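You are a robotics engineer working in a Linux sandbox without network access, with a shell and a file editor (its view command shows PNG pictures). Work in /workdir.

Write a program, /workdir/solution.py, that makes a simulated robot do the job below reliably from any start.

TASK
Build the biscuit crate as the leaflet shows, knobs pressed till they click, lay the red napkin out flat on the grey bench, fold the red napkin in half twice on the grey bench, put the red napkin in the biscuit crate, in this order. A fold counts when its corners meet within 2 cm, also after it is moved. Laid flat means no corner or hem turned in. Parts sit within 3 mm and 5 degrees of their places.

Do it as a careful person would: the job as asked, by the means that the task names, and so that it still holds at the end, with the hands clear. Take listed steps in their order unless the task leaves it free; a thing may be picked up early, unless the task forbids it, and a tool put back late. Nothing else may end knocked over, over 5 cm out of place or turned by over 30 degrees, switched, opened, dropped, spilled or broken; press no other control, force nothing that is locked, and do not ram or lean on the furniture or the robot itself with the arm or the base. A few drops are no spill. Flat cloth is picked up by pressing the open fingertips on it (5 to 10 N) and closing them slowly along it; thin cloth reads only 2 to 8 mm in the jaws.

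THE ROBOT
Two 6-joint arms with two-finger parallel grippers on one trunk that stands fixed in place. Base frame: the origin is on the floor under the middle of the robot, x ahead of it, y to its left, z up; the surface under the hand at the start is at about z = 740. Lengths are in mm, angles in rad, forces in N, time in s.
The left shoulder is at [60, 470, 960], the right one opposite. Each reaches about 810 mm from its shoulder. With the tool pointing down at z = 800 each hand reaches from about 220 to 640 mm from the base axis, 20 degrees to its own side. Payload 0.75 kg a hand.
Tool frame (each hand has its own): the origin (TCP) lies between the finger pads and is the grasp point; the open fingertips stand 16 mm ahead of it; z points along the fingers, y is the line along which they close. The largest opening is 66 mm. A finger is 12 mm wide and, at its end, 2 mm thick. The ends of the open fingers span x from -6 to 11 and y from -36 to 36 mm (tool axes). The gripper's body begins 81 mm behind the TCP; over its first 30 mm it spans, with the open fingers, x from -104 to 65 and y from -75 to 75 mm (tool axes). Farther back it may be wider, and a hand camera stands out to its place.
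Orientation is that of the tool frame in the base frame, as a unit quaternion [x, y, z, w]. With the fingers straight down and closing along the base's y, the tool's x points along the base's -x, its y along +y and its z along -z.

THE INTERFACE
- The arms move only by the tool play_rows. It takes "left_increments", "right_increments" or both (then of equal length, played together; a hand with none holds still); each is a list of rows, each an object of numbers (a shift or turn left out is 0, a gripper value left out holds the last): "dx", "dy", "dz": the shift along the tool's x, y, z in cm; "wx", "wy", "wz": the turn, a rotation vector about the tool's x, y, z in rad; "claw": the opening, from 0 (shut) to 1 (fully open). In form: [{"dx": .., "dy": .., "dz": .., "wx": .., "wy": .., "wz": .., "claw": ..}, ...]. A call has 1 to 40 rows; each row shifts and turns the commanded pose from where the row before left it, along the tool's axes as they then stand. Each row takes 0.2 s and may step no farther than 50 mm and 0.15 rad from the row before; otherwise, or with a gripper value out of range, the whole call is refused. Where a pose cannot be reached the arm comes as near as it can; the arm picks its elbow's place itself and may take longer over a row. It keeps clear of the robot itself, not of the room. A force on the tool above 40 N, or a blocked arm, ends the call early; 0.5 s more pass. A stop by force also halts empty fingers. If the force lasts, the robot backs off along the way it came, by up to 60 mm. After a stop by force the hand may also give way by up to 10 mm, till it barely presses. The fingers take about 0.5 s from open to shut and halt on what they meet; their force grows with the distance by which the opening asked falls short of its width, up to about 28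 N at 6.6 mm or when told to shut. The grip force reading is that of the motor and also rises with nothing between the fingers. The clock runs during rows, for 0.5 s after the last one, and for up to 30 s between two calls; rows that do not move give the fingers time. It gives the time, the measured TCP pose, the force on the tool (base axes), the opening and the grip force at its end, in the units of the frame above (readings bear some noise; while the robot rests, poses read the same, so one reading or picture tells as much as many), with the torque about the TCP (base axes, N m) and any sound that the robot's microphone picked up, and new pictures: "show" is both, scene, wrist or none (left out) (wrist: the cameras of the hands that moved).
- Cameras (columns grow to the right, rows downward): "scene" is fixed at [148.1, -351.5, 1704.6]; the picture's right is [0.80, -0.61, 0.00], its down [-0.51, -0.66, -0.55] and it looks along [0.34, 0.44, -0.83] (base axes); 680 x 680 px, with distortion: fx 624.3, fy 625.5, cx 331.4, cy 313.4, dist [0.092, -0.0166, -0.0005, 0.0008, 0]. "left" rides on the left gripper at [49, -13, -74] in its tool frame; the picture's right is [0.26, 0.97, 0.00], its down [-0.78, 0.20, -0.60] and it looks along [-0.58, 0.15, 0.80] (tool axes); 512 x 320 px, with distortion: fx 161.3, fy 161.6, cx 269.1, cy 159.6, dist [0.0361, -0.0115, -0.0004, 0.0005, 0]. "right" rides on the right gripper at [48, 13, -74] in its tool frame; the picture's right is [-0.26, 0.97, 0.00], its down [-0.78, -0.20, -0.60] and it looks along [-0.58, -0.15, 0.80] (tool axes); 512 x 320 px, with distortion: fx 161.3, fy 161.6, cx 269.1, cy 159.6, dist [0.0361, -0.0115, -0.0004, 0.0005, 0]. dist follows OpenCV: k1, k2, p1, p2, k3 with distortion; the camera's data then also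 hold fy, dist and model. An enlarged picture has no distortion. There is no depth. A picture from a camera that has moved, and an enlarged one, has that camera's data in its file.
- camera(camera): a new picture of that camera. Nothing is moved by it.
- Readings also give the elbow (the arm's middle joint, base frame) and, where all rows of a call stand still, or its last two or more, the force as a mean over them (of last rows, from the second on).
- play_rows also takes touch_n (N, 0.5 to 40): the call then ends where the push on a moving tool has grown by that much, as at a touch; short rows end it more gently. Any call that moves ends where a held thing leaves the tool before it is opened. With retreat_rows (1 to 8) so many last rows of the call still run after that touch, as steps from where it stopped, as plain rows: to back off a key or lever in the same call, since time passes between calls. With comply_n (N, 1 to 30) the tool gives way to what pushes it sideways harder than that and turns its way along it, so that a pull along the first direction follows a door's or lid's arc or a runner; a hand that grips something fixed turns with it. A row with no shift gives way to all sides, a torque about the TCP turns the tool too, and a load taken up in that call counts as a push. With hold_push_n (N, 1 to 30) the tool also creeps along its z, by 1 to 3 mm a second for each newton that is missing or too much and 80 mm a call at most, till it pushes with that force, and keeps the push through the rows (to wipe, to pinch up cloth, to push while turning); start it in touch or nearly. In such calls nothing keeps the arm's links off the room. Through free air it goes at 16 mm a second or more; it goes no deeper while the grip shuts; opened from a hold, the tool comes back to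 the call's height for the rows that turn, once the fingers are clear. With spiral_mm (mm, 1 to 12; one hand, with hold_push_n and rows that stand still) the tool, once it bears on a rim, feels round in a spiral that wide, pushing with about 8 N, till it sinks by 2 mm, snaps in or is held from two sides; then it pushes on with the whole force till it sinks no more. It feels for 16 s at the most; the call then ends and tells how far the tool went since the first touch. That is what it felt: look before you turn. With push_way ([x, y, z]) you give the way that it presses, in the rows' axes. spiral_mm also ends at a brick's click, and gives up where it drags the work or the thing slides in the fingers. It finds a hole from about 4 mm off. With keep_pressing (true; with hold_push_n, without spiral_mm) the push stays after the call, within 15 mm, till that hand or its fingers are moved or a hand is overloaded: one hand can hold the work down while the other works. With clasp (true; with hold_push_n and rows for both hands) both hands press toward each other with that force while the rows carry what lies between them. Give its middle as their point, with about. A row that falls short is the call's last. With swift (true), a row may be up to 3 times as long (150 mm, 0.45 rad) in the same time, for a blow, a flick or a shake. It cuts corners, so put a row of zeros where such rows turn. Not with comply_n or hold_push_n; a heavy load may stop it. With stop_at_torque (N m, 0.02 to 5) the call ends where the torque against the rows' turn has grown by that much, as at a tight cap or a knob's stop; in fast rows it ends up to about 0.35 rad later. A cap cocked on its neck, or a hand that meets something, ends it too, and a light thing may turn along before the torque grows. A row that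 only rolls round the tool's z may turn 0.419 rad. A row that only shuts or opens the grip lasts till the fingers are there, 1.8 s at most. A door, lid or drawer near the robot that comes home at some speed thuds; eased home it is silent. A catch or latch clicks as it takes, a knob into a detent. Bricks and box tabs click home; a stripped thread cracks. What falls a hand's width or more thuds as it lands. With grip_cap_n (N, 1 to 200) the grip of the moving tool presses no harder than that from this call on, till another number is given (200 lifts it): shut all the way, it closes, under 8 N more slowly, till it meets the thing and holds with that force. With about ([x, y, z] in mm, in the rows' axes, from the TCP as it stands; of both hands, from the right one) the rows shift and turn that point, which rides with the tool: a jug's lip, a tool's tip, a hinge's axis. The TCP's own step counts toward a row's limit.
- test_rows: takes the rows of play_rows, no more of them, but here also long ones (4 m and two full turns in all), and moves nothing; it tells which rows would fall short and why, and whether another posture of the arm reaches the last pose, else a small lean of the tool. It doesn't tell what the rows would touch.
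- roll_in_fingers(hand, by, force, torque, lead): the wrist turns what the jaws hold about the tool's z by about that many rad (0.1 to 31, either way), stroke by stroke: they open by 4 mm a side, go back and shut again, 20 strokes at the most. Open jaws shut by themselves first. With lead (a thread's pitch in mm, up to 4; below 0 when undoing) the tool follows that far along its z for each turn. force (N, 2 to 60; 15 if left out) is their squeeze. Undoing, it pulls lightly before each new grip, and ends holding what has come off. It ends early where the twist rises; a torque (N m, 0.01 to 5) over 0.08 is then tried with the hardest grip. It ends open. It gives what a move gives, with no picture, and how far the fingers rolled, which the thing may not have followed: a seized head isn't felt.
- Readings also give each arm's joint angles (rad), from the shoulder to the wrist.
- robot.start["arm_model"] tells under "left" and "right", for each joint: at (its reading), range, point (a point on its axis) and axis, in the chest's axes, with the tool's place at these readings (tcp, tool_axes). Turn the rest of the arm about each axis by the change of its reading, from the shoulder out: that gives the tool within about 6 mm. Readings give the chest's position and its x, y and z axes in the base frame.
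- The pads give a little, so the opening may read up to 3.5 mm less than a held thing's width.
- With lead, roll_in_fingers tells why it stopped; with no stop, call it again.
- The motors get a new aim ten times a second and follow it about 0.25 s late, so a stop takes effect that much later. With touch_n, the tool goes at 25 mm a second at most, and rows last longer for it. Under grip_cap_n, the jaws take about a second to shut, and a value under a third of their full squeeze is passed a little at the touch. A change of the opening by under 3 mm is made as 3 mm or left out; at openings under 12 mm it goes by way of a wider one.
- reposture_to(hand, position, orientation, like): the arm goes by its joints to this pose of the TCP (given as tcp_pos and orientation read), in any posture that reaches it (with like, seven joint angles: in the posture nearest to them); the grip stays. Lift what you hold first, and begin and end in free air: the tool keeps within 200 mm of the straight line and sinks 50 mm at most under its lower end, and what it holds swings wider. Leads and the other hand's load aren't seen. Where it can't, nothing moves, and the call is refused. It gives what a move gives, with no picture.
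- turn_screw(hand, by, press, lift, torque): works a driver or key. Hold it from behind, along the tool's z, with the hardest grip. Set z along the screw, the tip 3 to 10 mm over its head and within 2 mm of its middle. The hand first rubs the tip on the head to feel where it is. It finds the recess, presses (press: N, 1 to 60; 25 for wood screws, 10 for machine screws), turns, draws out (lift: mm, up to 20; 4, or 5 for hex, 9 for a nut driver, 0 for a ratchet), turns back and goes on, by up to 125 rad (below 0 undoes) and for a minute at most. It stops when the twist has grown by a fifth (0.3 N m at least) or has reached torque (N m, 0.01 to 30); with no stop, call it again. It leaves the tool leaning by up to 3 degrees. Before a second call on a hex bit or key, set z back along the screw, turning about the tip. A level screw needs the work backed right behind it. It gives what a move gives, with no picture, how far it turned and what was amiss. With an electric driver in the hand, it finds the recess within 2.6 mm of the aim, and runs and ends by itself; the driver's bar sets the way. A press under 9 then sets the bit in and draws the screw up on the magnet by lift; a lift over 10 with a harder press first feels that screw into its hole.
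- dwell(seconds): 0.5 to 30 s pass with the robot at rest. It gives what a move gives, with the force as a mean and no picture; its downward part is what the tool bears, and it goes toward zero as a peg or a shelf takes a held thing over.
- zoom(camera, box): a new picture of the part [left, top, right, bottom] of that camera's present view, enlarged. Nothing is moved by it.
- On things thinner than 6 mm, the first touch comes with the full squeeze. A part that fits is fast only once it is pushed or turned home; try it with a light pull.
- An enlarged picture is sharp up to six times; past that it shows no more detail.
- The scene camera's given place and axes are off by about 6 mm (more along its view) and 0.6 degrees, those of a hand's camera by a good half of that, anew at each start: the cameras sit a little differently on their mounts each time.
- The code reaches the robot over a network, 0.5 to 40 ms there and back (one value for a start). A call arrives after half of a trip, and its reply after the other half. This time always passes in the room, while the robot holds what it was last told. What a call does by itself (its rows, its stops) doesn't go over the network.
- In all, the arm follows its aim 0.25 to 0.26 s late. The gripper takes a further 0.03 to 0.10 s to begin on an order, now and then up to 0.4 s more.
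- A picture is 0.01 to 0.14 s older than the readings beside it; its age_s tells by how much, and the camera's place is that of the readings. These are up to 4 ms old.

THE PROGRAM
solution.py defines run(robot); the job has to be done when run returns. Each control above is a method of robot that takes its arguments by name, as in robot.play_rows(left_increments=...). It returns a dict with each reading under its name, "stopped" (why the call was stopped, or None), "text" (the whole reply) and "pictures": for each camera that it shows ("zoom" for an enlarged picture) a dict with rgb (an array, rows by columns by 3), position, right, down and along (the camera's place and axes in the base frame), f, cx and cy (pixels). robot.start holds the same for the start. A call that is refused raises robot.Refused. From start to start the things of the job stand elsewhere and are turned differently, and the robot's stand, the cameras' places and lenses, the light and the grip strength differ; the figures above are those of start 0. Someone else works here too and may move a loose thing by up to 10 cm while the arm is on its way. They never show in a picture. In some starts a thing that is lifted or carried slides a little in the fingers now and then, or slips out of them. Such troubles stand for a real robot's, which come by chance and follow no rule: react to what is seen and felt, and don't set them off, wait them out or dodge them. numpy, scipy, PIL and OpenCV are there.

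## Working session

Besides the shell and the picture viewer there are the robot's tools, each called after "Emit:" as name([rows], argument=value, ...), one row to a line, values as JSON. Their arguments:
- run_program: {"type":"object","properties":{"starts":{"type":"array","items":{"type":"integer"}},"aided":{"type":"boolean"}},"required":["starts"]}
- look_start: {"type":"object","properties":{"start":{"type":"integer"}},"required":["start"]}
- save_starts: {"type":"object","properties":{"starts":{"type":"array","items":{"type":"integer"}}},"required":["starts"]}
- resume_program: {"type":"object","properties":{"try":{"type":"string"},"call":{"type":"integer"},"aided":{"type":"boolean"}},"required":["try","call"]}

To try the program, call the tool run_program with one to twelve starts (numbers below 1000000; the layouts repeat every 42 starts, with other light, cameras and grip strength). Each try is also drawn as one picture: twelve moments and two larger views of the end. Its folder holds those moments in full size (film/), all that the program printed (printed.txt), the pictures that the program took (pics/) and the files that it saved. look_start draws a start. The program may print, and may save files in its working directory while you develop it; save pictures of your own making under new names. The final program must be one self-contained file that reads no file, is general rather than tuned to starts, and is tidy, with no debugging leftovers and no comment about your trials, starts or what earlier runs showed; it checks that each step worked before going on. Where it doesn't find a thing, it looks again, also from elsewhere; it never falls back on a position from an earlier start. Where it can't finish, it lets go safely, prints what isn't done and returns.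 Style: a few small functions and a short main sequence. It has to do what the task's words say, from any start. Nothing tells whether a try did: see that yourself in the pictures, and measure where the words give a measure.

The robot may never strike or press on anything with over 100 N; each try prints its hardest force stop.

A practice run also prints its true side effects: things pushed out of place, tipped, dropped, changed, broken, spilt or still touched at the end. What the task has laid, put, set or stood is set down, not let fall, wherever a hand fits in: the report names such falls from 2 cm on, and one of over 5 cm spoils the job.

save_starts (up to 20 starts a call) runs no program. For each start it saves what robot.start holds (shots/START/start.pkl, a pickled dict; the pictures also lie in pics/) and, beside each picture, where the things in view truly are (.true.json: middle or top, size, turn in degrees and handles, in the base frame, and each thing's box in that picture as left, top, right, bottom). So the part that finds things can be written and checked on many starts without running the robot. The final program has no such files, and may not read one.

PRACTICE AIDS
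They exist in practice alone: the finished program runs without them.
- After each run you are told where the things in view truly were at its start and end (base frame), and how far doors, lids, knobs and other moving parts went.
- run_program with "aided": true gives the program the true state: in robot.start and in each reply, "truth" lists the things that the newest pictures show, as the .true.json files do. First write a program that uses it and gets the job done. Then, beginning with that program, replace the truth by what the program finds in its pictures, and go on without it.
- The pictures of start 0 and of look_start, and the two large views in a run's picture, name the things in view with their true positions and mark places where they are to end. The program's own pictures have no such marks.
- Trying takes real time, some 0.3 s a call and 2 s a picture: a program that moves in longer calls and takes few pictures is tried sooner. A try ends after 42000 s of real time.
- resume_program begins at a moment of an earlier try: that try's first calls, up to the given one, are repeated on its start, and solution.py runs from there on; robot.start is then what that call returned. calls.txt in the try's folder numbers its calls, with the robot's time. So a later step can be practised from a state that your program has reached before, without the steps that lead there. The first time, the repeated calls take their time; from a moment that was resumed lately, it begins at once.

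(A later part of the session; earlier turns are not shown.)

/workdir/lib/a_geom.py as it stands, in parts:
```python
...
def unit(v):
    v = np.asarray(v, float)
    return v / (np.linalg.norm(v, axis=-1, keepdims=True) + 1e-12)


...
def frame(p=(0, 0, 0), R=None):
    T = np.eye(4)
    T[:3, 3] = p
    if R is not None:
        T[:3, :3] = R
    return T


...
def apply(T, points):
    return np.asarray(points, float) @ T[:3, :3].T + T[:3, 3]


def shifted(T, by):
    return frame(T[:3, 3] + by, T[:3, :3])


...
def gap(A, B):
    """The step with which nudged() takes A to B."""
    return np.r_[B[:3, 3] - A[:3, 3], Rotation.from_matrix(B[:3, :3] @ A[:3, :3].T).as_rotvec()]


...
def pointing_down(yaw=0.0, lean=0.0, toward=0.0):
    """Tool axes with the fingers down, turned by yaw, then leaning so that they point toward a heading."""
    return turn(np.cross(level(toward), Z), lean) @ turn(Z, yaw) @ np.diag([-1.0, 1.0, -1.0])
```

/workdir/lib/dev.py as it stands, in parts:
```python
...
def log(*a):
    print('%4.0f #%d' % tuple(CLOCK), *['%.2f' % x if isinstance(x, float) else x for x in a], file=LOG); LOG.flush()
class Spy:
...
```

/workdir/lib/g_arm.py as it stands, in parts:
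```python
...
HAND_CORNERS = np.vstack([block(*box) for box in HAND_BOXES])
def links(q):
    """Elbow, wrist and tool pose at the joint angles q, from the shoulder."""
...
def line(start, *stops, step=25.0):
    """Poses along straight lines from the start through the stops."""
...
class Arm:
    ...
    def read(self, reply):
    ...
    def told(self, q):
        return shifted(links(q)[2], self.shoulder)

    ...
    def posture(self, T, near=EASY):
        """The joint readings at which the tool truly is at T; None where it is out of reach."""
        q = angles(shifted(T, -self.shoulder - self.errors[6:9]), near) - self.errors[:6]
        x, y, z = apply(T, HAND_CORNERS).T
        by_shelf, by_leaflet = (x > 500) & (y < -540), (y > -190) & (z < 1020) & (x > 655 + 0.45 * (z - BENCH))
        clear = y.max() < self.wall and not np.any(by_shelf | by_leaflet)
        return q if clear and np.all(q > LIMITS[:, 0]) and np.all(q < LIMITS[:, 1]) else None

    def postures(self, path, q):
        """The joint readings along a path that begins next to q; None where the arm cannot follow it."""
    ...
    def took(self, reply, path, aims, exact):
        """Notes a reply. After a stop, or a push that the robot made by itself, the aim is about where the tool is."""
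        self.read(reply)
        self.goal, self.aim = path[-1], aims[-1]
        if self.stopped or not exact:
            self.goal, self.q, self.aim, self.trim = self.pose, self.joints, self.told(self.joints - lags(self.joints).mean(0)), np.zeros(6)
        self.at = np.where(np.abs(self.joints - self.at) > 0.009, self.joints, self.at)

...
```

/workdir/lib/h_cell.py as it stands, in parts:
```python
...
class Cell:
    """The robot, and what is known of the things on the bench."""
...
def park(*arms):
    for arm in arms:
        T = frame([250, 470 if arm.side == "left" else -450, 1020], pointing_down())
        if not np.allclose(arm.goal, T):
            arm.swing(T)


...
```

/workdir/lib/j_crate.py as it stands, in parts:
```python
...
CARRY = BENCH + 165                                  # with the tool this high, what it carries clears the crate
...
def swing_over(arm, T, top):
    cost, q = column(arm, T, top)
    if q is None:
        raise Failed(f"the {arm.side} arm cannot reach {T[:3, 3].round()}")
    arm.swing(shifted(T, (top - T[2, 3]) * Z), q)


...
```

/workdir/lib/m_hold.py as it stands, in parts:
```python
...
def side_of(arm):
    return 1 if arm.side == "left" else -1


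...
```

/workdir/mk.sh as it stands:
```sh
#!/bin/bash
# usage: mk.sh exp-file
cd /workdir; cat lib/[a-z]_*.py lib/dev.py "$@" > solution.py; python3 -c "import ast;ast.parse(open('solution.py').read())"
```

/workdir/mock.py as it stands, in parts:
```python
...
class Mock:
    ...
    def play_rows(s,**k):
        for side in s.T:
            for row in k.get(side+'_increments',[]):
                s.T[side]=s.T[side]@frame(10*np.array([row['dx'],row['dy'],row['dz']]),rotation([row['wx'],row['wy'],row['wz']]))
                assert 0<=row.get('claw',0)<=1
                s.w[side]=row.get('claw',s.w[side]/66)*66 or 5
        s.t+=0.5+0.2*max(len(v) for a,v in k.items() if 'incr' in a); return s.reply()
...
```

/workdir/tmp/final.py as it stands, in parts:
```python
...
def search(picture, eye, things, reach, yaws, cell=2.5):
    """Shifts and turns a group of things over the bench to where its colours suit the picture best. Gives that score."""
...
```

```bash
cd /workdir; cat > exp/t1.py <<'EOF'
def rows_to(arm, T):
    d = gap(arm.aim, T); A = arm.aim[:3, :3]
    return dict(zip(("dx", "dy", "dz", "wx", "wy", "wz"), (np.r_[d[:3] @ A / 10, d[3:] @ A]).tolist()))
def run(robot):
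    robot = Spy(robot); cell = Cell(robot); arm = cell.left
    for p, z, x in (([280, 426, 764], [0.5, 0.2, -0.8], [0.7, 0.4, 0.6]), ([266, 320, 758], [0.3, -0.6, -0.8], [0.3, -0.7, 0.6]), ([271, 367, 755], [0.3, -0.5, -0.8], [0.6, -0.6, 0.5])):
        z = unit(z); x = unit(x - (x @ z) * z); T = frame(p, np.column_stack([x, np.cross(z, x), z]))
        swing_over(arm, T, CARRY + 30)
        log('q', arm.joints, 'wrist', links(arm.joints)[1] + arm.shoulder)
        A = arm.aim[:3, :3]
        rows = [dict(zip(("dx", "dy", "dz"), (-Z @ A).tolist()))] * 15
        r = robot.test_rows(left_increments=rows); log(r.keys(), r['text'])
        r = robot.play_rows(left_increments=rows[:12]); log(r['stopped'], r['text'])
        arm.read(r); arm.took(r, [arm.pose], [arm.aim], False)
        park(arm)
    cv2.imwrite('scene.jpg', np.asarray(robot.camera(camera='scene')['pictures']['scene']['rgb'])[..., ::-1])
EOF
./mk.sh exp/t1.py
```

```text
(no output)
```

Emit:
run_program(starts=[0])

```text
start 0: the program ran to its end; ended at 23 s after 13 calls; force stops 0; side effects: none; picture: runs/094_start0/film.png
truly, at the start (base frame, mm): crate base middle [485.0, 131.0, 779.0], turned -85.0 degrees; green fir side middle [483.0, 437.0, 773.0], turned 2.0 degrees; red star side middle [484.0, 402.0, 773.0], turned 2.0 degrees; cream arched side middle [485.0, 367.0, 784.0], turned 2.0 degrees; green fir side middle [486.0, 333.0, 773.0], turned 2.0 degrees; handle rail middle [481.0, 518.0, 781.0], turned 2.0 degrees; handle rail middle [482.0, 475.0, 781.0], turned 2.0 degrees; red corner knob middle [265.0, 328.0, 751.0], turned 56.0 degrees; red corner knob middle [301.0, 440.0, 759.0], turned 31.0 degrees; red corner knob middle [288.0, 263.0, 751.0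], turned -155.0 degrees; red corner knob middle [348.0, 335.0, 759.0], turned -107.0 degrees; red napkin middle [483.0, -229.0, 757.0], its own corners [[441.0, -255.0, 740.0], [388.0, -229.0, 757.0], [434.0, -199.0, 771.0], [572.0, -304.0, 741.0]], 25% lying open; grey bench top [645.0, 30.0, 740.0], turned 90.0 degrees; biscuit crate top [485.0, 131.0, 749.0], turned -85.0 degrees; crate parts board middle [459.0, 422.0, 750.0], turned -88.0 degrees
truly, at the end (base frame, mm): crate base middle [485.0, 131.0, 779.0], turned -85.0 degrees; green fir side middle [483.0, 437.0, 773.0], turned 2.0 degrees; red star side middle [484.0, 402.0, 773.0], turned 2.0 degrees; cream arched side middle [485.0, 367.0, 784.0], turned 2.0 degrees; green fir side middle [486.0, 333.0, 773.0], turned 2.0 degrees; handle rail middle [481.0, 518.0, 781.0], turned 2.0 degrees; handle rail middle [482.0, 475.0, 781.0], turned 2.0 degrees; red corner knob middle [265.0, 328.0, 751.0], turned 56.0 degrees; red corner knob middle [301.0, 440.0, 759.0], turned 31.0 degrees; red corner knob middle [288.0, 263.0, 751.0], turned -155.0 degrees; red corner knob middle [348.0, 335.0, 759.0], turned -107.0 degrees; red napkin middle [483.0, -229.0, 757.0], its own corners [[441.0, -255.0, 740.0], [388.0, -229.0, 757.0], [434.0, -199.0, 771.0], [572.0, -304.0, 741.0]], 25% lying open; grey bench top [645.0, 30.0, 740.0], turned 90.0 degrees; biscuit crate top [485.0, 131.0, 749.0], turned -85.0 degrees; crate parts board middle [459.0, 422.0, 750.0], turned -88.0 degrees
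```

```bash
cd /workdir; cat runs/094_start0/log.txt | cut -c1-700
```

```text
   4 #1 q [-0.6 -0.6  2.7  0.7  0.9  1.6] wrist [ 176.7  384.9 1102.6]
   4 #2 dict_keys(['stopped', 'text', 'left hand would fall short', 'pictures']) left hand would fall short: row 13, 14, 15 (row 13: the arm would meet the robot's body; short by 8.0 mm and 0.0 rad; no clear posture reaches the last pose from here; it does with the tool turned by [-0.122, 0.227, -0.017] rad about the base axes)
   7 #3 None clock: 6.6
left_tcp_pos: [282.7, 424.1, 822.1]
left_orientation: [0.925, 0.232, 0.3, -0.028]
left_wrist_force: [1.1, -2.8, 3.8]
left_torque: [0.21, -0.12, 0.18]
left_width: 66.0
left_grasp_force: 0.0
left_joint angles: [0.634, -0.096, 0.0, 2.857, -1.567, 0.496, -0.546]
left_elbow: [84.9, 452.0, 1264.1]
right_tcp_pos: [346.4, -73.7, 1001.2]
right_orientation: [0.0, 1.0, -0.005, -0.003]
right_wrist_force: [-0.8, -0.3, 0.3]
right_torque: [-0.04, 0.08, 0.02]
right_width: 66.0
right_grasp_force: 0.1
right_joint angles: [0.946, 0.48, 0.0, 1.084, -0.002, 1.59, 0.944]
right_elbow: [171.9, -315.1, 1199.2]
left joints allow a turn about the tool's z of: [0.0, -0.349]
chest position: [0.0, 0.2, 959.9]
chest axes: [[1.0, 0.0, 0.0], [0.0, 1.0, 0.0], [0.0, 0.0, 1.0]]
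  11 #5 q [-0.2 -0.5  2.7 -0.9  0.7 -1.6] wrist [ 209.2  435.1 1089.7]
  11 #6 dict_keys(['stopped', 'text', 'left hand would fall short', 'pictures']) left hand would fall short: row 15 (row 15: the arm would meet the robot's body; short by 8.0 mm and 0.0 rad; no clear posture reaches the last pose from here; it does with the tool turned by [-0.087, 0.192, -0.175] rad about the base axes)
  14 #7 None clock: 14.1
left_tcp_pos: [269.0, 319.9, 816.3]
left_orientation: [0.788, -0.512, 0.299, 0.169]
left_wrist_force: [3.1, -1.9, 4.3]
left_torque: [0.32, 0.03, 0.05]
left_width: 66.0
left_grasp_force: 0.1
left_joint angles: [0.236, 0.038, 0.0, 2.824, 1.955, 0.553, 0.344]
left_elbow: [129.0, 452.9, 1257.1]
right_tcp_pos: [346.4, -73.6, 1001.3]
right_orientation: [0.0, 1.0, -0.005, -0.003]
right_wrist_force: [0.1, 0.1, -0.6]
right_torque: [-0.02, 0.02, 0.0]
right_width: 66.0
right_grasp_force: 0.2
right_joint angles: [0.946, 0.48, 0.0, 1.084, -0.002, 1.59, 0.944]
right_elbow: [171.9, -315.1, 1199.2]
left joints allow a turn about the tool's z of: [3.316, 0.0]
chest position: [0.0, 0.2, 959.9]
chest axes: [[1.0, 0.0, 0.0], [0.0, 1.0, 0.0], [0.0, 0.0, 1.0]]
  19 #9 q [-0.  -0.6  2.7 -0.7  0.8 -1.9] wrist [ 209.5  467.7 1097.7]
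  19 #10 dict_keys(['stopped', 'text', 'left hand would fall short', 'pictures']) left hand would fall short: row 8, 9, 10, 11, 12, 13, 14, 15 (row 8: the arm would meet the robot's body; short by 10.0 mm and 0.0 rad; no clear posture reaches the last pose from here; it does with the tool turned by [0.035, 0.227, -0.122] rad about the base axes)
  21 #11 None clock: 21.2
left_tcp_pos: [272.8, 365.7, 873.0]
left_orientation: [0.869, -0.38, 0.264, 0.176]
left_wrist_force: [2.3, 1.7, 5.5]
left_torque: [-0.17, 0.17, -0.22]
left_width: 66.0
left_grasp_force: 0.1
left_joint angles: [0.021, -0.34, 0.0, 2.787, 1.098, 0.597, 1.428]
left_elbow: [16.1, 471.0, 1262.9]
left hand out of reach, approached as far as the arm can: row 8 (row 8: the arm would meet the robot's body; short by 10.0 mm and 0.0 rad)
right_tcp_pos: [346.5, -73.5, 1001.3]
right_orientation: [-0.001, 1.0, -0.005, -0.002]
right_wrist_force: [-0.2, -0.3, -0.2]
right_torque: [0.02, 0.05, 0.0]
right_width: 66.0
right_grasp_force: 0.0
right_joint angles: [0.946, 0.48, 0.0, 1.084, -0.002, 1.59, 0.944]
right_elbow: [171.9, -315.1, 1199.2]
left joints allow a turn about the tool's z of: [4.363, 0.0]
chest position: [0.0, 0.2, 959.9]
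chest axes: [[1.0, 0.0, 0.0], [0.0, 1.0, 0.0], [0.0, 0.0, 1.0]]
```

View /workdir/runs/094_start0/scene.jpg

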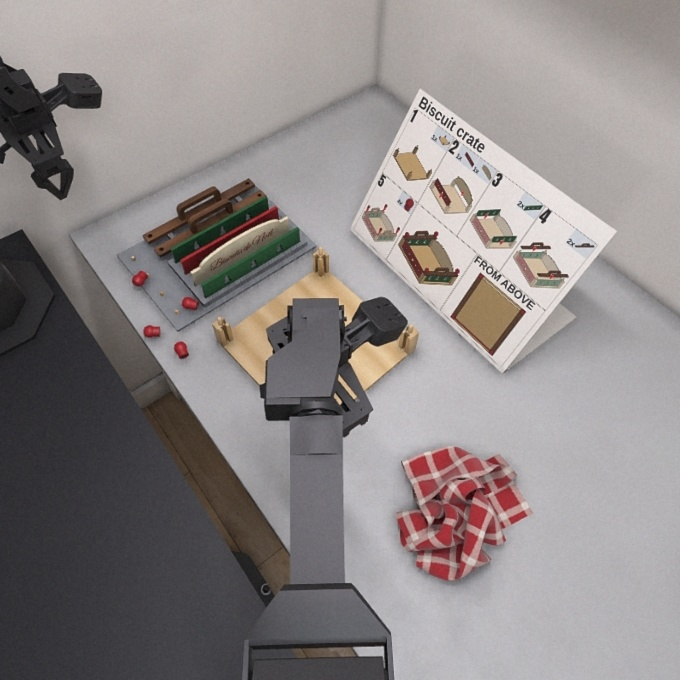

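```bash
cd /workdir; cat > exp/t1.py <<'EOF'
import re
def row(A, T):
    d = gap(A, T); R = A[:3, :3]
    return dict(zip(("dx", "dy", "dz", "wx", "wy", "wz"), (np.r_[d[:3] @ R / 10, d[3:] @ R]).tolist()))
def run(robot):
    cell = Cell(robot); rng = np.random.default_rng(int(np.asarray(robot.start['pictures']['scene']['rgb']).sum()) % 100000)
    park(*cell.arms); data = []
    while len(data) < 450:
        arm = cell.arms[int(rng.uniform() < 0.25)]; s = side_of(arm)
        p = np.array([rng.uniform(235, 400), s * rng.uniform(-50, 560), rng.uniform(745, 800)])
        R = pointing_down(rng.uniform(-180, 180), rng.uniform(0, 70), rng.uniform(-130, 130))
        T = frame(p, R); q0 = arm.posture(T)
        if q0 is None: continue
        path = line(T, shifted(T, 168 * Z), step=6.01); qs = arm.postures(path, q0)
        if qs is None or apply(T, HAND_CORNERS)[:, 0].min() > 215: continue
        poses = [arm.aim] + [arm.told(arm.q + k * (qs[-1] - arm.q)) for k in np.linspace(0, 1, 12)[1:]] + path[::-1][1:] + [T]
        try: r = robot.test_rows(**{arm.side + '_increments': [row(a, b) for a, b in zip(poses, poses[1:])]})
        except robot.Refused as e: log('refused', e); continue
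        data.append((arm.side, poses, qs[::-1] + [q0], r['text'], arm.shoulder))
    pickle.dump(data, open('data.pkl', 'wb'))
EOF
./mk.sh exp/t1.py
```

```text
(no output)
```

Emit:
run_program(starts=[0,1,2,3,4,5])

```text
start 0: the program ran to its end; ended at 14 s after 452 calls; force stops 0; side effects: none; picture: runs/095_start0/film.png
truly, at the start (base frame, mm): crate base middle [485.0, 131.0, 779.0], turned -85.0 degrees; green fir side middle [483.0, 437.0, 773.0], turned 2.0 degrees; red star side middle [484.0, 402.0, 773.0], turned 2.0 degrees; cream arched side middle [485.0, 367.0, 784.0], turned 2.0 degrees; green fir side middle [486.0, 333.0, 773.0], turned 2.0 degrees; handle rail middle [481.0, 518.0, 781.0], turned 2.0 degrees; handle rail middle [482.0, 475.0, 781.0], turned 2.0 degrees; red corner knob middle [265.0, 328.0, 751.0], turned 56.0 degrees; red corner knob middle [301.0, 440.0, 759.0], turned 31.0 degrees; red corner knob middle [288.0, 263.0, 751.0], turned -155.0 degrees; red corner knob middle [348.0, 335.0, 759.0], turned -107.0 degrees; red napkin middle [483.0, -229.0, 757.0], its own corners [[441.0, -255.0, 740.0], [388.0, -229.0, 757.0], [434.0, -199.0, 771.0], [572.0, -304.0, 741.0]], 25% lying open; grey bench top [645.0, 30.0, 740.0], turned 90.0 degrees; biscuit crate top [485.0, 131.0, 749.0], turned -85.0 degrees; crate parts board middle [459.0, 422.0, 750.0], turned -88.0 degrees
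truly, at the end (base frame, mm): crate base middle [485.0, 131.0, 779.0], turned -85.0 degrees; green fir side middle [483.0, 437.0, 773.0], turned 2.0 degrees; red star side middle [484.0, 402.0, 773.0], turned 2.0 degrees; cream arched side middle [485.0, 367.0, 784.0], turned 2.0 degrees; green fir side middle [486.0, 333.0, 773.0], turned 2.0 degrees; handle rail middle [481.0, 518.0, 781.0], turned 2.0 degrees; handle rail middle [482.0, 475.0, 781.0], turned 2.0 degrees; red corner knob middle [265.0, 328.0, 751.0], turned 56.0 degrees; red corner knob middle [301.0, 440.0, 759.0], turned 31.0 degrees; red corner knob middle [288.0, 263.0, 751.0], turned -155.0 degrees; red corner knob middle [348.0, 335.0, 759.0], turned -107.0 degrees; red napkin middle [483.0, -229.0, 757.0], its own corners [[441.0, -255.0, 740.0], [388.0, -229.0, 757.0], [434.0, -199.0, 771.0], [572.0, -304.0, 741.0]], 25% lying open; grey bench top [645.0, 30.0, 740.0], turned 90.0 degrees; biscuit crate top [485.0, 131.0, 749.0], turned -85.0 degrees; crate parts board middle [459.0, 422.0, 750.0], turned -88.0 degrees

start 1: the program ran to its end; ended at 17 s after 452 calls; force stops 0; side effects: none; picture: runs/095_start1/film.png
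truly, at the start (base frame, mm): crate base middle [428.0, 26.0, 779.0], turned -88.0 degrees; green fir side middle [484.0, 419.0, 773.0], turned 4.0 degrees; red star side middle [487.0, 384.0, 773.0], turned 4.0 degrees; cream arched side middle [490.0, 350.0, 784.0], turned 4.0 degrees; green fir side middle [492.0, 315.0, 773.0], turned 4.0 degrees; handle rail middle [478.0, 500.0, 781.0], turned 4.0 degrees; handle rail middle [482.0, 457.0, 781.0], turned 4.0 degrees; red corner knob middle [303.0, 522.0, 751.0], turned 95.0 degrees; red corner knob middle [303.0, 435.0, 759.0], turned 140.0 degrees; red corner knob middle [284.0, 374.0, 751.0], turned 58.0 degrees; red corner knob middle [369.0, 271.0, 752.0], turned -51.0 degrees; red napkin middle [483.0, -229.0, 757.0], its own corners [[441.0, -255.0, 740.0], [388.0, -229.0, 757.0], [434.0, -199.0, 771.0], [572.0, -304.0, 741.0]], 25% lying open; grey bench top [645.0, 30.0, 740.0], turned 90.0 degrees; biscuit crate top [428.0, 26.0, 749.0], turned -88.0 degrees; crate parts board middle [461.0, 403.0, 750.0], turned -86.0 degrees
truly, at the end (base frame, mm): crate base middle [428.0, 26.0, 779.0], turned -88.0 degrees; green fir side middle [484.0, 419.0, 773.0], turned 4.0 degrees; red star side middle [487.0, 384.0, 773.0], turned 4.0 degrees; cream arched side middle [490.0, 350.0, 784.0], turned 4.0 degrees; green fir side middle [492.0, 315.0, 773.0], turned 4.0 degrees; handle rail middle [478.0, 500.0, 781.0], turned 4.0 degrees; handle rail middle [482.0, 457.0, 781.0], turned 4.0 degrees; red corner knob middle [303.0, 522.0, 751.0], turned 95.0 degrees; red corner knob middle [303.0, 435.0, 759.0], turned 140.0 degrees; red corner knob middle [284.0, 374.0, 751.0], turned 58.0 degrees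; red corner knob middle [369.0, 271.0, 752.0], turned -51.0 degrees; red napkin middle [483.0, -229.0, 757.0], its own corners [[441.0, -255.0, 740.0], [388.0, -229.0, 757.0], [434.0, -199.0, 771.0], [572.0, -304.0, 741.0]], 25% lying open; grey bench top [645.0, 30.0, 740.0], turned 90.0 degrees; biscuit crate top [428.0, 26.0, 749.0], turned -88.0 degrees; crate parts board middle [461.0, 403.0, 750.0], turned -86.0 degrees

start 2: the program ran to its end; ended at 10 s after 452 calls; force stops 0; side effects: none; picture: runs/095_start2/film.png
truly, at the start (base frame, mm): crate base middle [460.0, 90.0, 779.0], turned -100.0 degrees; green fir side middle [475.0, 405.0, 773.0], turned 0.0 degrees; red star side middle [475.0, 370.0, 773.0], turned 0.0 degrees; cream arched side middle [475.0, 335.0, 784.0], turned 0.0 degrees; green fir side middle [475.0, 300.0, 773.0], turned 0.0 degrees; handle rail middle [475.0, 486.0, 781.0], turned 0.0 degrees; handle rail middle [475.0, 443.0, 781.0], turned 0.0 degrees; red corner knob middle [286.0, 512.0, 751.0], turned 104.0 degrees; red corner knob middle [305.0, 384.0, 759.0], turned 51.0 degrees; red corner knob middle [274.0, 318.0, 751.0], turned -160.0 degrees; red corner knob middle [280.0, 243.0, 751.0], turned -152.0 degrees; red napkin middle [483.0, -229.0, 757.0], its own corners [[442.0, -255.0, 740.0], [388.0, -229.0, 757.0], [435.0, -199.0, 771.0], [572.0, -304.0, 741.0]], 25% lying open; grey bench top [645.0, 30.0, 740.0], turned 90.0 degrees; biscuit crate top [460.0, 90.0, 749.0], turned -100.0 degrees; crate parts board middle [450.0, 390.0, 750.0], turned -90.0 degrees
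truly, at the end (base frame, mm): crate base middle [460.0, 90.0, 779.0], turned -100.0 degrees; green fir side middle [475.0, 405.0, 773.0], turned 0.0 degrees; red star side middle [475.0, 370.0, 773.0], turned 0.0 degrees; cream arched side middle [475.0, 335.0, 784.0], turned 0.0 degrees; green fir side middle [475.0, 300.0, 773.0], turned 0.0 degrees; handle rail middle [475.0, 486.0, 781.0], turned 0.0 degrees; handle rail middle [475.0, 443.0, 781.0], turned 0.0 degrees; red corner knob middle [286.0, 512.0, 751.0], turned 104.0 degrees; red corner knob middle [305.0, 384.0, 759.0], turned 51.0 degrees; red corner knob middle [274.0, 318.0, 751.0], turned -160.0 degrees; red corner knob middle [280.0, 243.0, 751.0], turned -152.0 degrees; red napkin middle [483.0, -229.0, 757.0], its own corners [[442.0, -255.0, 740.0], [388.0, -229.0, 757.0], [435.0, -199.0, 771.0], [572.0, -304.0, 741.0]], 25% lying open; grey bench top [645.0, 30.0, 740.0], turned 90.0 degrees; biscuit crate top [460.0, 90.0, 749.0], turned -100.0 degrees; crate parts board middle [450.0, 390.0, 750.0], turned -90.0 degrees

start 3: the program ran to its end; ended at 14 s after 452 calls; force stops 0; side effects: none; picture: runs/095_start3/film.png
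truly, at the start (base frame, mm): crate base middle [493.0, 64.0, 779.0], turned -78.0 degrees; green fir side middle [475.0, 405.0, 773.0], turned 0.0 degrees; red star side middle [475.0, 370.0, 773.0], turned 0.0 degrees; cream arched side middle [475.0, 335.0, 784.0], turned 0.0 degrees; green fir side middle [475.0, 300.0, 773.0], turned 0.0 degrees; handle rail middle [475.0, 486.0, 781.0], turned 0.0 degrees; handle rail middle [475.0, 443.0, 781.0], turned 0.0 degrees; red corner knob middle [303.0, 489.0, 759.0], turned -78.0 degrees; red corner knob middle [277.0, 421.0, 752.0], turned 149.0 degrees; red corner knob middle [320.0, 347.0, 759.0], turned -102.0 degrees; red corner knob middle [268.0, 248.0, 750.0], turned -119.0 degrees; red napkin middle [428.0, -245.0, 756.0], its own corners [[388.0, -284.0, 741.0], [329.0, -239.0, 754.0], [415.0, -145.0, 741.0], [532.0, -329.0, 741.0]], 35% lying open; grey bench top [645.0, 30.0, 740.0], turned 90.0 degrees; biscuit crate top [493.0, 64.0, 749.0], turned -78.0 degrees; crate parts board middle [450.0, 390.0, 750.0], turned -90.0 degrees
truly, at the end (base frame, mm): crate base middle [493.0, 64.0, 779.0], turned -78.0 degrees; green fir side middle [475.0, 405.0, 773.0], turned 0.0 degrees; red star side middle [475.0, 370.0, 773.0], turned 0.0 degrees; cream arched side middle [475.0, 335.0, 784.0], turned 0.0 degrees; green fir side middle [475.0, 300.0, 773.0], turned 0.0 degrees; handle rail middle [475.0, 486.0, 781.0], turned 0.0 degrees; handle rail middle [475.0, 443.0, 781.0], turned 0.0 degrees; red corner knob middle [303.0, 489.0, 759.0], turned -78.0 degrees; red corner knob middle [277.0, 421.0, 752.0], turned 149.0 degrees; red corner knob middle [320.0, 347.0, 759.0], turned -102.0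 degrees; red corner knob middle [268.0, 248.0, 750.0], turned -119.0 degrees; red napkin middle [428.0, -245.0, 756.0], its own corners [[388.0, -284.0, 741.0], [329.0, -239.0, 754.0], [415.0, -145.0, 741.0], [532.0, -329.0, 741.0]], 35% lying open; grey bench top [645.0, 30.0, 740.0], turned 90.0 degrees; biscuit crate top [493.0, 64.0, 749.0], turned -78.0 degrees; crate parts board middle [450.0, 390.0, 750.0], turned -90.0 degrees

start 4: the program ran to its end; ended at 19 s after 452 calls; force stops 0; side effects: none; picture: runs/095_start4/film.png
truly, at the start (base frame, mm): crate base middle [402.0, 104.0, 779.0], turned -93.0 degrees; green fir side middle [475.0, 405.0, 773.0], turned 0.0 degrees; red star side middle [475.0, 370.0, 773.0], turned 0.0 degrees; cream arched side middle [475.0, 335.0, 784.0], turned 0.0 degrees; green fir side middle [475.0, 300.0, 773.0], turned 0.0 degrees; handle rail middle [475.0, 486.0, 781.0], turned 0.0 degrees; handle rail middle [475.0, 443.0, 781.0], turned 0.0 degrees; red corner knob middle [310.0, 470.0, 762.0], turned -90.0 degrees; red corner knob middle [364.0, 251.0, 751.0], turned -106.0 degrees; red corner knob middle [300.0, 333.0, 759.0], turned -122.0 degrees; red corner knob middle [302.0, 524.0, 751.0], turned 61.0 degrees; red napkin middle [483.0, -229.0, 757.0], its own corners [[441.0, -255.0, 740.0], [388.0, -229.0, 757.0], [434.0, -199.0, 771.0], [572.0, -304.0, 741.0]], 25% lying open; grey bench top [645.0, 30.0, 740.0], turned 90.0 degrees; biscuit crate top [402.0, 104.0, 749.0], turned -93.0 degrees; crate parts board middle [450.0, 390.0, 750.0], turned -90.0 degrees
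truly, at the end (base frame, mm): crate base middle [402.0, 104.0, 779.0], turned -93.0 degrees; green fir side middle [475.0, 405.0, 773.0], turned 0.0 degrees; red star side middle [475.0, 370.0, 773.0], turned 0.0 degrees; cream arched side middle [475.0, 335.0, 784.0], turned 0.0 degrees; green fir side middle [475.0, 300.0, 773.0], turned 0.0 degrees; handle rail middle [475.0, 486.0, 781.0], turned 0.0 degrees; handle rail middle [475.0, 443.0, 781.0], turned 0.0 degrees; red corner knob middle [310.0, 470.0, 762.0], turned -90.0 degrees; red corner knob middle [364.0, 251.0, 751.0], turned -106.0 degrees; red corner knob middle [300.0, 333.0, 759.0], turned -122.0 degrees; red corner knob middle [302.0, 524.0, 751.0], turned 61.0 degrees; red napkin middle [483.0, -229.0, 757.0], its own corners [[441.0, -255.0, 740.0], [388.0, -229.0, 757.0], [434.0, -199.0, 771.0], [572.0, -304.0, 741.0]], 25% lying open; grey bench top [645.0, 30.0, 740.0], turned 90.0 degrees; biscuit crate top [402.0, 104.0, 749.0], turned -93.0 degrees; crate parts board middle [450.0, 390.0, 750.0], turned -90.0 degrees

start 5: the program ran to its end; ended at 9 s after 452 calls; force stops 0; side effects: none; picture: runs/095_start5/film.png
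truly, at the start (base frame, mm): crate base middle [435.0, 98.0, 779.0], turned -83.0 degrees; green fir side middle [469.0, 404.0, 773.0], turned 3.0 degrees; red star side middle [471.0, 369.0, 773.0], turned 3.0 degrees; cream arched side middle [473.0, 334.0, 784.0], turned 3.0 degrees; green fir side middle [475.0, 299.0, 773.0], turned 3.0 degrees; handle rail middle [465.0, 485.0, 781.0], turned 3.0 degrees; handle rail middle [467.0, 442.0, 781.0], turned 3.0 degrees; red corner knob middle [309.0, 509.0, 751.0], turned 95.0 degrees; red corner knob middle [305.0, 441.0, 759.0], turned -124.0 degrees; red corner knob middle [259.0, 345.0, 751.0], turned 161.0 degrees; red corner knob middle [330.0, 303.0, 759.0], turned -12.0 degrees; red napkin middle [483.0, -229.0, 757.0], its own corners [[441.0, -255.0, 740.0], [388.0, -229.0, 757.0], [434.0, -199.0, 771.0], [572.0, -304.0, 741.0]], 25% lying open; grey bench top [645.0, 30.0, 740.0], turned 90.0 degrees; biscuit crate top [435.0, 98.0, 749.0], turned -83.0 degrees; crate parts board middle [445.0, 387.0, 750.0], turned -87.0 degrees; biscuit crate leaflet middle [765.0, 154.0, 873.0], turned -85.0 degrees
truly, at the end (base frame, mm): crate base middle [435.0, 98.0, 779.0], turned -83.0 degrees; green fir side middle [469.0, 404.0, 773.0], turned 3.0 degrees; red star side middle [471.0, 369.0, 773.0], turned 3.0 degrees; cream arched side middle [473.0, 334.0, 784.0], turned 3.0 degrees; green fir side middle [475.0, 299.0, 773.0], turned 3.0 degrees; handle rail middle [465.0, 485.0, 781.0], turned 3.0 degrees; handle rail middle [467.0, 442.0, 781.0], turned 3.0 degrees; red corner knob middle [309.0, 509.0, 751.0], turned 95.0 degrees; red corner knob middle [305.0, 441.0, 759.0], turned -124.0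 degrees; red corner knob middle [259.0, 345.0, 751.0], turned 161.0 degrees; red corner knob middle [330.0, 303.0, 759.0], turned -12.0 degrees; red napkin middle [483.0, -229.0, 757.0], its own corners [[441.0, -255.0, 740.0], [388.0, -229.0, 757.0], [434.0, -199.0, 771.0], [572.0, -304.0, 741.0]], 25% lying open; grey bench top [645.0, 30.0, 740.0], turned 90.0 degrees; biscuit crate top [435.0, 98.0, 749.0], turned -83.0 degrees; crate parts board middle [445.0, 387.0, 750.0], turned -87.0 degrees
```

```bash
cd /workdir; cat > tmp/t4.py <<'EOF'
import glob, re, pickle, collections
src = ''.join(open(f).read() for f in sorted(glob.glob('lib/[a-g]_*.py'))); exec(src)
D = []
for f in glob.glob('runs/095_*/data.pkl'): D += pickle.load(open(f, 'rb'))
c = collections.Counter(); pos, neg = [], []
for side, poses, qs, text, sh in D:
    m = re.search(r'\(row (\d+): ([^;]*);', text)
    c[(m.group(2), int(m.group(1)) > 12) if m else text[:60]] += 1
    n = len(poses) - 1
    mirror = np.diag([1, 1 if side == 'left' else -1, 1, 1.])
    M = lambda T: mirror @ T @ mirror
    if m:
        k = int(m.group(1))
        if k > 12 and 'body' in m.group(2): pos.append((M(poses[k]), sh * [1, 1 if side=='left' else -1, 1], side))
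        if k > 12: neg += [(M(poses[j]), sh* [1, 1 if side=='left' else -1, 1], side) for j in range(k - 1, 10, -4)]
    else: neg += [(M(poses[j]), sh* [1, 1 if side=='left' else -1, 1], side) for j in range(n, 10, -6)]
print(c, len(pos), len(neg), {tuple(d[4].round()) for d in D})
pickle.dump((pos, neg), open('tmp/self.pkl', 'wb'))
EOF
python3 tmp/t4.py
```

```text
Counter({'every row is in reach': 1823, ("the arm would meet the robot's body", True): 803, ("the arm can't take that pose from this posture", False): 70, ("the arm would meet the robot's body", False): 4}) 803 13423 {(np.float64(60.0), np.float64(470.0), np.float64(960.0)), (np.float64(60.0), np.float64(-470.0), np.float64(960.0))}
```

```bash
cd /workdir; cat > tmp/t5.py <<'EOF'
import glob, re, pickle
src = ''.join(open(f).read() for f in sorted(glob.glob('lib/[a-g]_*.py'))); exec(src)
np.set_printoptions(precision=1, suppress=True, linewidth=200)
pos, neg = pickle.load(open('tmp/self.pkl', 'rb'))
P = np.array([p[0] for p in pos]); N = np.array([p[0] for p in neg])
def clearance(T, v, K):
    x0, z0, zc, r = v[:4]; S = v[4:].reshape(K, 4)
    pts = np.einsum('nij,kj->nki', T[:, :3, :3], S[:, :3]) + T[:, None, :3, 3]
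    def box(a, b): return np.hypot(np.maximum(a, 0), np.maximum(b, 0)) + np.minimum(np.maximum(a, b), 0)
    beam = box(pts[..., 0] - x0, pts[..., 2] - z0)
    col = box(np.hypot(pts[..., 0] - 60, pts[..., 1] - 470) - r, pts[..., 2] - zc)
    return np.stack([beam, col], -1) - S[None, :, 3, None]
def res(v, K):
    a = clearance(P, v, K).min((1, 2)); b = clearance(N, v, K).min((1, 2))
    return np.r_[np.maximum(a + 0.5, 0), 0.5*np.maximum(-a - 6, 0), np.maximum(-b + 0.5, 0), 0.02 * (v - v0)]
for S in ([[-85, 0, -115, 35], [0, 55, -85, 25], [0, -55, -85, 25], [50, 0, -80, 25], [0, 0, -200, 45], [0,0,-140,40]],):
    v0 = np.r_[165, 825, 1000, 60, np.ravel(S)].astype(float); K = len(S)
    s = least_squares(res, v0, args=(K,), loss='soft_l1', f_scale=3, max_nfev=60)
    v = s.x; print(v[:4]); print(v[4:].reshape(K, 4))
    C = clearance(P, v, K); a = C.min((1, 2)); b = clearance(N, v, K).min((1, 2))
    print(np.percentile(a, [0, 5, 25, 50, 75, 90, 95, 99, 100]), np.percentile(b, [0, 0.1, 1, 5]))
    print(np.bincount(C.reshape(len(P), -1).argmin(1), minlength=2*K).reshape(K, 2))
    for i in np.argsort(-a)[:12]: print(a[i].round(), P[i][:3, 3], P[i][:3, 2], P[i][:3, 0])
EOF
python3 tmp/t5.py
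```

```text
[169.3 825.7 889.9  99.7]
[[ -86.3   -0.8 -114.4   37.3]
 [  -3.1   33.7  -73.1   50.9]
 [  -0.9  -29.   -76.2   55.4]
 [  51.6  -11.6  -82.3   20.7]
 [   0.3    0.1 -189.5   38.9]
 [  -1.2   -0.1 -149.2   48.6]]
[-24.4  -8.3  -4.6  -1.8   0.9   3.7   5.   10.1  28.5] [-20.9  -8.6  -1.5   3.8]
[[259  50]
 [135  16]
 [203   8]
 [ 59   5]
 [ 20   2]
 [ 45   1]]
28.0 [249.6 468.  887.3] [ 0.4  0.4 -0.9] [ 0.9 -0.3  0.3]
22.0 [238.2 497.5 849.9] [ 0.1  0.2 -1. ] [1.  0.2 0.1]
20.0 [269.2 471.9 881.6] [ 0.5  0.4 -0.8] [ 0.7 -0.7  0.1]
17.0 [235.2 492.4 844.4] [ 0.1 -0.3 -0.9] [1.  0.2 0.1]
16.0 [247.2 517.7 861.7] [ 0.2  0.4 -0.9] [0.9 0.2 0.3]
13.0 [235.1  26.2 813.1] [ 0.1  0.3 -1. ] [-0.2 -0.9 -0.3]
12.0 [235.6 -16.2 825.9] [ 0.3  0.1 -1. ] [-0.2  1.   0. ]
11.0 [270.  489.7 859.2] [ 0.3  0.1 -0.9] [ 0.9 -0.1  0.3]
10.0 [255.1 405.6 896.5] [ 0.6  0.4 -0.7] [ 0.8 -0.4  0.5]
10.0 [242.9 334.6 872.9] [ 0.2 -0.9 -0.5] [-0.7 -0.5  0.6]
9.0 [255.3 374.6 822.2] [ 0.3 -0.4 -0.9] [ 0.1 -0.9  0.4]
9.0 [260.7 459.5 805.5] [ 0.1  0.5 -0.9] [0.9 0.4 0.4]
```

```bash
cd /workdir; awk '/== knob/{f=1} f' runs/093_start11/log.txt | grep -vE "edges|errors|crate 0|spots None" | cut -c1-190 | head -84
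```

```text
 342 #348 == knob 4
 345 #352 spots [264.8 404.2 271.2 454.9 312.1 325.  307.  532.8]
 352 #358 knob [264.8 404.2 756. ] [0.88, 0.57, 0.35, 0.3] [267.3 408.  747.7] tilt 81.53 -56.70
 352 #359 rise 3.03
 352 #359 plan 3.43
 363 #363 pick 0.96 [-0.4 -0.1  1.5] [0.2 0.1 0.1] tool [-0.3  0.5 -0.8] [-0.5  0.7  0.6]
 365 #364 at l p [275.  396.6 758. ] err [ 1.5 -1.3  1.1] [ 0.2 -0.2  0.3] F [-4.8  4.4  5.2] w 30.80
 367 #365 shut l p [275.4 396.5 757.6] err [ 1.9 -1.4  0.7] [ 0.1 -0.2  0.1] F [-6.6  3.7  6.8] w 20.70
 368 #366    TRUTH red corner knob [276. 413. 770.]
 370 #367 seat [285.1 -37.6 806.6] tool [ 0.7 -0.1 -0.7] [-0.7  0.1 -0.7]
 376 #372   peg 0.78 [0.63, 0.76] moved [-0.7  1.1 -3.9 -0.5 -0.3  0. ] off [-1.8  0.9 20.1] axis [0.  0.7] err [-0.9 -0.2 -1.1] F [ 0.4 -2.8  3.8]
 378 #376   peg 0.84 [0.76, 0.77] moved [-0.  -0.  -0.2  0.1 -0.1  0. ] off [-0.5 -0.8 15.9] axis [-0.1  0. ] err [-0.5 -0.8  0. ] F [-3.  12.1  2.3]
 382 #379   peg 0.79 [0.79, 0.73] moved [ 0.3  0.3 -0.2  0.6 -0.1  0. ] off [0.1 0.2 1.2] axis [-0.5 -0.5] err [-0.4  0.   0.4] F [-1.1  0.6  3.8]
 386 #382 press plan 0.27 left [ 0.  -0.1 -1. ] [0.9 0.5 0. ]
 391 #386   press look 0.68 [ 0.9 -1.1  0. ]
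 397 #390   lean 6 off [ 0.4 -1.5  2.2] F [  4.4 -11.5  18.8] w 3.90
 399 #391    SOUND heard: snap
 399 #391   lean 10 off [ 0.1 -0.2  1.5] F [  4.8 -10.1  25.9] w 3.90
 403 #393 == knob 3
 406 #397 spots [271.2 454.9 312.1 325.  306.9 532.8]
 414 #404 knob [271.2 454.9 756. ] [0.56, 0.28, 0.3, 0.25] [273.  459.3 748.8] tilt 98.37 -57.97
 414 #405 rise 2.95
 414 #405 plan 6.83
 424 #410 pick 0.72 [-0.5 -0.1  1.4] [-2.7 -2.1  2.4] tool [-0.1  0.5 -0.8] [-0.5  0.7  0.5]
 427 #411 at l p [278.8 445.2 758.9] err [ 0.9 -2.   0.1] [-0.3 -0.  -0.1] F [-6.5  2.7  6.2] w 30.80
 429 #412 shut l p [279.5 445.3 758.8] err [ 1.6 -1.9 -0. ] [-0.2 -0.3  0.1] F [-4.1  0.8  8.9] w 21.10
 430 #413    TRUTH red corner knob [283. 464. 770.]
 432 #414 seat [518.5 188.3 806.6] tool [-0.1 -0.9 -0.4] [ 0.   0.4 -0.9]
 432 #415    REFUSED swing left [-0.4 -0.   2.3  0.4  1.3  0.3] [-0.2  0.7  1.5 -1.3  1.3  2. ]
 438 #421   peg 0.54 [0.77, 0.91] moved [-0.2 -0.5 -1.4 -1.6 -1.7 -0. ] off [-0.4  0.8 21.8] axis [-1.7  1.1] err [-0.2  1.1 -1.7] F [-10.2   2.7   3.1]
 441 #425   peg 0.60 [0.7, 0.88] moved [ 0.1 -0.1 -0.  -1.5  0.3 -0. ] off [ 1.1  0.2 15.3] axis [-0.   1.6] err [ 0.9  0.3 -0.7] F [-12.    2.    3.6]
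 445 #428   peg 0.87 [0.91, 0.88] moved [-1.5  0.1  0.6  1.1  4.4 -0.1] off [-0.1 -3.4 10.1] axis [ 4.1 -0.2] err [ 1.2 -3.1  8.4] F [-14.3   2.3  11.8]
 451 #431   peg 0.57 [0.86, 0.89] moved [-0.8  0.1  0.9  1.8  2.  -0. ] off [ 1.6 -6.7  8.9] axis [ 1.8 -0.6] err [ 2.4 -6.3  6.9] F [ 2.6 -2.2  6.9]
 456 #436   peg 0.65 [0.78, 0.92] moved [-1.3  0.1  1.2  3.8  3.7 -0. ] off [-2.9 -1.1 24.3] axis [ 4.3 -3.9] err [-1.3 -1.3 -1.9] F [-2.3  1.3  3.3]
 460 #440   peg 0.75 [0.73, 0.88] moved [-0.1  1.2  0.2  2.9  0.8  0. ] off [ 0.7  1.7 16. ] axis [ 0.6 -3. ] err [ 0.7  0.5 -0.1] F [-7.8  1.1  3.3]
 464 #443   peg 0.82 [0.88, 0.79] moved [ 0.2  1.1 -0.1  3.  -0.9  0. ] off [ 2.7 -0.1 10.5] axis [-1.1 -2.2] err [ 2.4 -0.8  9.4] F [-9.3  3.2 11.2]
 470 #446   peg 0.80 [0.88, 0.78] moved [-0.3  1.2  0.1  2.9  0.5  0. ] off [ 4.5 -0.8 10.4] axis [ 0.2 -1.9] err [ 4.6 -1.5  9. ] F [-3.8  0.3 10.2]
 475 #451   peg 0.83 [0.73, 0.89] moved [-0.4  0.8  0.3  3.1  0.3  0. ] off [ 1.1  2.9 25. ] axis [ 0.1 -3.2] err [ 1.4  2.  -0.3] F [-11.   1.   4.]
 478 #455   peg 0.76 [0.78, 0.84] moved [ 0.4  0.4 -0.3 -0.   0.2  0. ] off [ 1.6  0.3 16.5] axis [-0.1 -0. ] err [ 1.1 -0.1  0.9] F [-8.9  1.1  4.4]
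 482 #458   peg 0.73 [0.89, 0.75] moved [-0.4  0.7  0.3  1.4 -0.2 -0. ] off [ 0.3 -0.7  8.2] axis [ 0.  -0.6] err [ 0.8 -1.1  6.8] F [-14.9   3.6  11.7]
 488 #461   peg 0.74 [0.92, 0.88] moved [-0.8  0.9  0.   1.5 -0.7  0. ] off [ 0.5 -0.1  1.3] axis [-0.6 -0.9] err [ 1.2 -0.8  0.1] F [-2.5  0.6  4.8]
 492 #464 press plan 0.16 left [ 0.1 -0.  -1. ] [0.5 0.9 0. ]
 497 #468   press look 0.75 [ 1.1 -0.3  0. ]
 504 #472    SOUND heard: snap
 504 #472   lean 6 off [ 0.5 -0.  -0.2] F [ 8.8 -5.6 18.4] w 3.90
 507 #474 == knob 2
 510 #478 spots [312.1 325.  307.  532.8]
 518 #484 knob [312.1 325.  756. ] [0.92, 0.34, 0.55, 0.52] [310.1 322.1 756.1] tilt 81.53 153.50
 518 #485 rise 2.74
 518 #485 plan 6.19
 526 #489 pick 0.84 [-1.1 -0.5  0.7] [-0.4 -0.9 -0.1] tool [ 0.5  0.  -0.8] [-0.7  0.6 -0.4]
 529 #490 at l p [302.1 319.1 771.1] err [ 1.2 -1.9  1.6] [-0.4 -0.2  0. ] F [-1.5  2.3  5.3] w 30.80
 531 #491 shut l p [303.  319.6 771.1] err [ 2.1 -1.4  1.7] [-0.2 -0.5  0. ] F [-4.7  4.3  7.2] w 21.10
 532 #492    TRUTH red corner knob [317. 327. 776.]
 534 #493 seat [289.3 192.5 806.6] tool [ 0.3  0.7 -0.6] [0.3 0.5 0.8]
 534 #494    REFUSED swing left [-0.8 -0.3  2.6 -2.4 -0.7  2.3] [-1.2  0.5  1.6  0.6  1.7  0.6]
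 534 #495    REFUSED swing left [-0.8 -0.3  2.6 -2.4 -0.7  2.3] [-1.   0.   2.1 -0.9  0.5  1.5]
 534 #496    REFUSED swing left [-0.8 -0.3  2.6 -2.4 -0.7  2.3] [-0.9 -0.3  2.3 -1.6 -0.1  1.9]
 534 #496 RETRY fit_knobs the left arm finds no way to [ 320.  135. 1033.]
 536 #499    REFUSED swing left [-0.8 -0.3  2.6 -2.4 -0.7  2.3] [ 0.  -0.5  2.2 -0.   1.5 -0. ]
 536 #500    REFUSED swing left [-0.8 -0.3  2.6 -2.4 -0.7  2.3] [-0.4 -0.5  2.4 -1.2  0.4  1.2]
 537 #502    REFUSED swing left [-0.6 -0.5  2.5 -1.8 -0.1  1.8] [-0.4 -0.5  2.4 -1.2  0.4  1.2]
 541 #504 == knob 2
 541 #505    REFUSED swing left [-0.6 -0.5  2.5 -1.8 -0.1  1.8] [-0.2 -0.4  2.2 -0.   1.1  0.1]
 541 #506    REFUSED swing left [-0.6 -0.5  2.5 -1.8 -0.1  1.8] [-0.4 -0.6  2.3 -0.9  0.5  1. ]
 546 #510    TRUTH red corner knob [-221.  625.   16.]
 546 #510    SOUND heard: thud, thud, thud
 546 #511    TRUTH red corner knob [-243.  630.   24.]
 546 #512    TRUTH red corner knob [-267.  637.   40.]
 546 #512 spots [306.9 532.8]
 548 #513    TRUTH red corner knob [-403.  642.   11.]
 554 #521 knob [306.9 532.8 756. ] [0.95, 0.59, 0.3, 0.33] [305.2 530.8 756. ] tilt 75.48 -103.53
 554 #522 rise -2.00
 554 #522 plan 4.25
 563 #528 pick 0.85 [-0.3  0.1  0.5] [-0.4  0.  -0.3] tool [ 0.1  0.5 -0.8] [0.2 0.8 0.6]
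 566 #529 at l p [302.8 518.7 766.1] err [ 1.   0.7 -0.5] [ 0.1 -0.4  0.2] F [-5.4  1.7  5. ] w 30.80
 568 #530 shut l p [303.2 518.3 765.8] err [ 1.4  0.3 -0.8] [ 0.  -0.1 -0.2] F [-4.5 -0.1  4.6] w 20.70
 569 #531    TRUTH red corner knob [316. 536. 778.]
 570 #532 seat [515.1 -42.2 806.6] tool [ 0.3 -0.6 -0.7] [-0.3  0.7 -0.7]
 577 #538   peg 0.83 [0.72, 0.93] moved [-1.8  0.3 -0.4 -0.3  0.4  0. ] off [-3.6  0.8 20.8] axis [0.6 0. ] err [-1.7  0.3 -3.8] F [-1.   1.7  3.1]
 580 #542   peg 0.85 [0.87, 0.94] moved [ 0.1  0.2 -0.1  0.   0.1  0. ] off [-0.8  1.1 12.4] axis [ 0.3 -0.4] err [-0.8  0.7 -3.4] F [-4.4  4.4  2.7]
 583 #545   peg 0.78 [0.96, 0.94] moved [-0.2 -0.2 -0.1 -0.2  0.   0. ] off [-0.1 -0.4  1.1] axis [0.3 0.1] err [ 0.2 -0.3  0.2] F [-2.8  3.   3.1]
 587 #548 press plan 6.26 right [ 0.2  0.2 -0.9] [-0.7  0.7  0. ]
 594 #553   press look 0.62 [0.  1.5 0. ]
```

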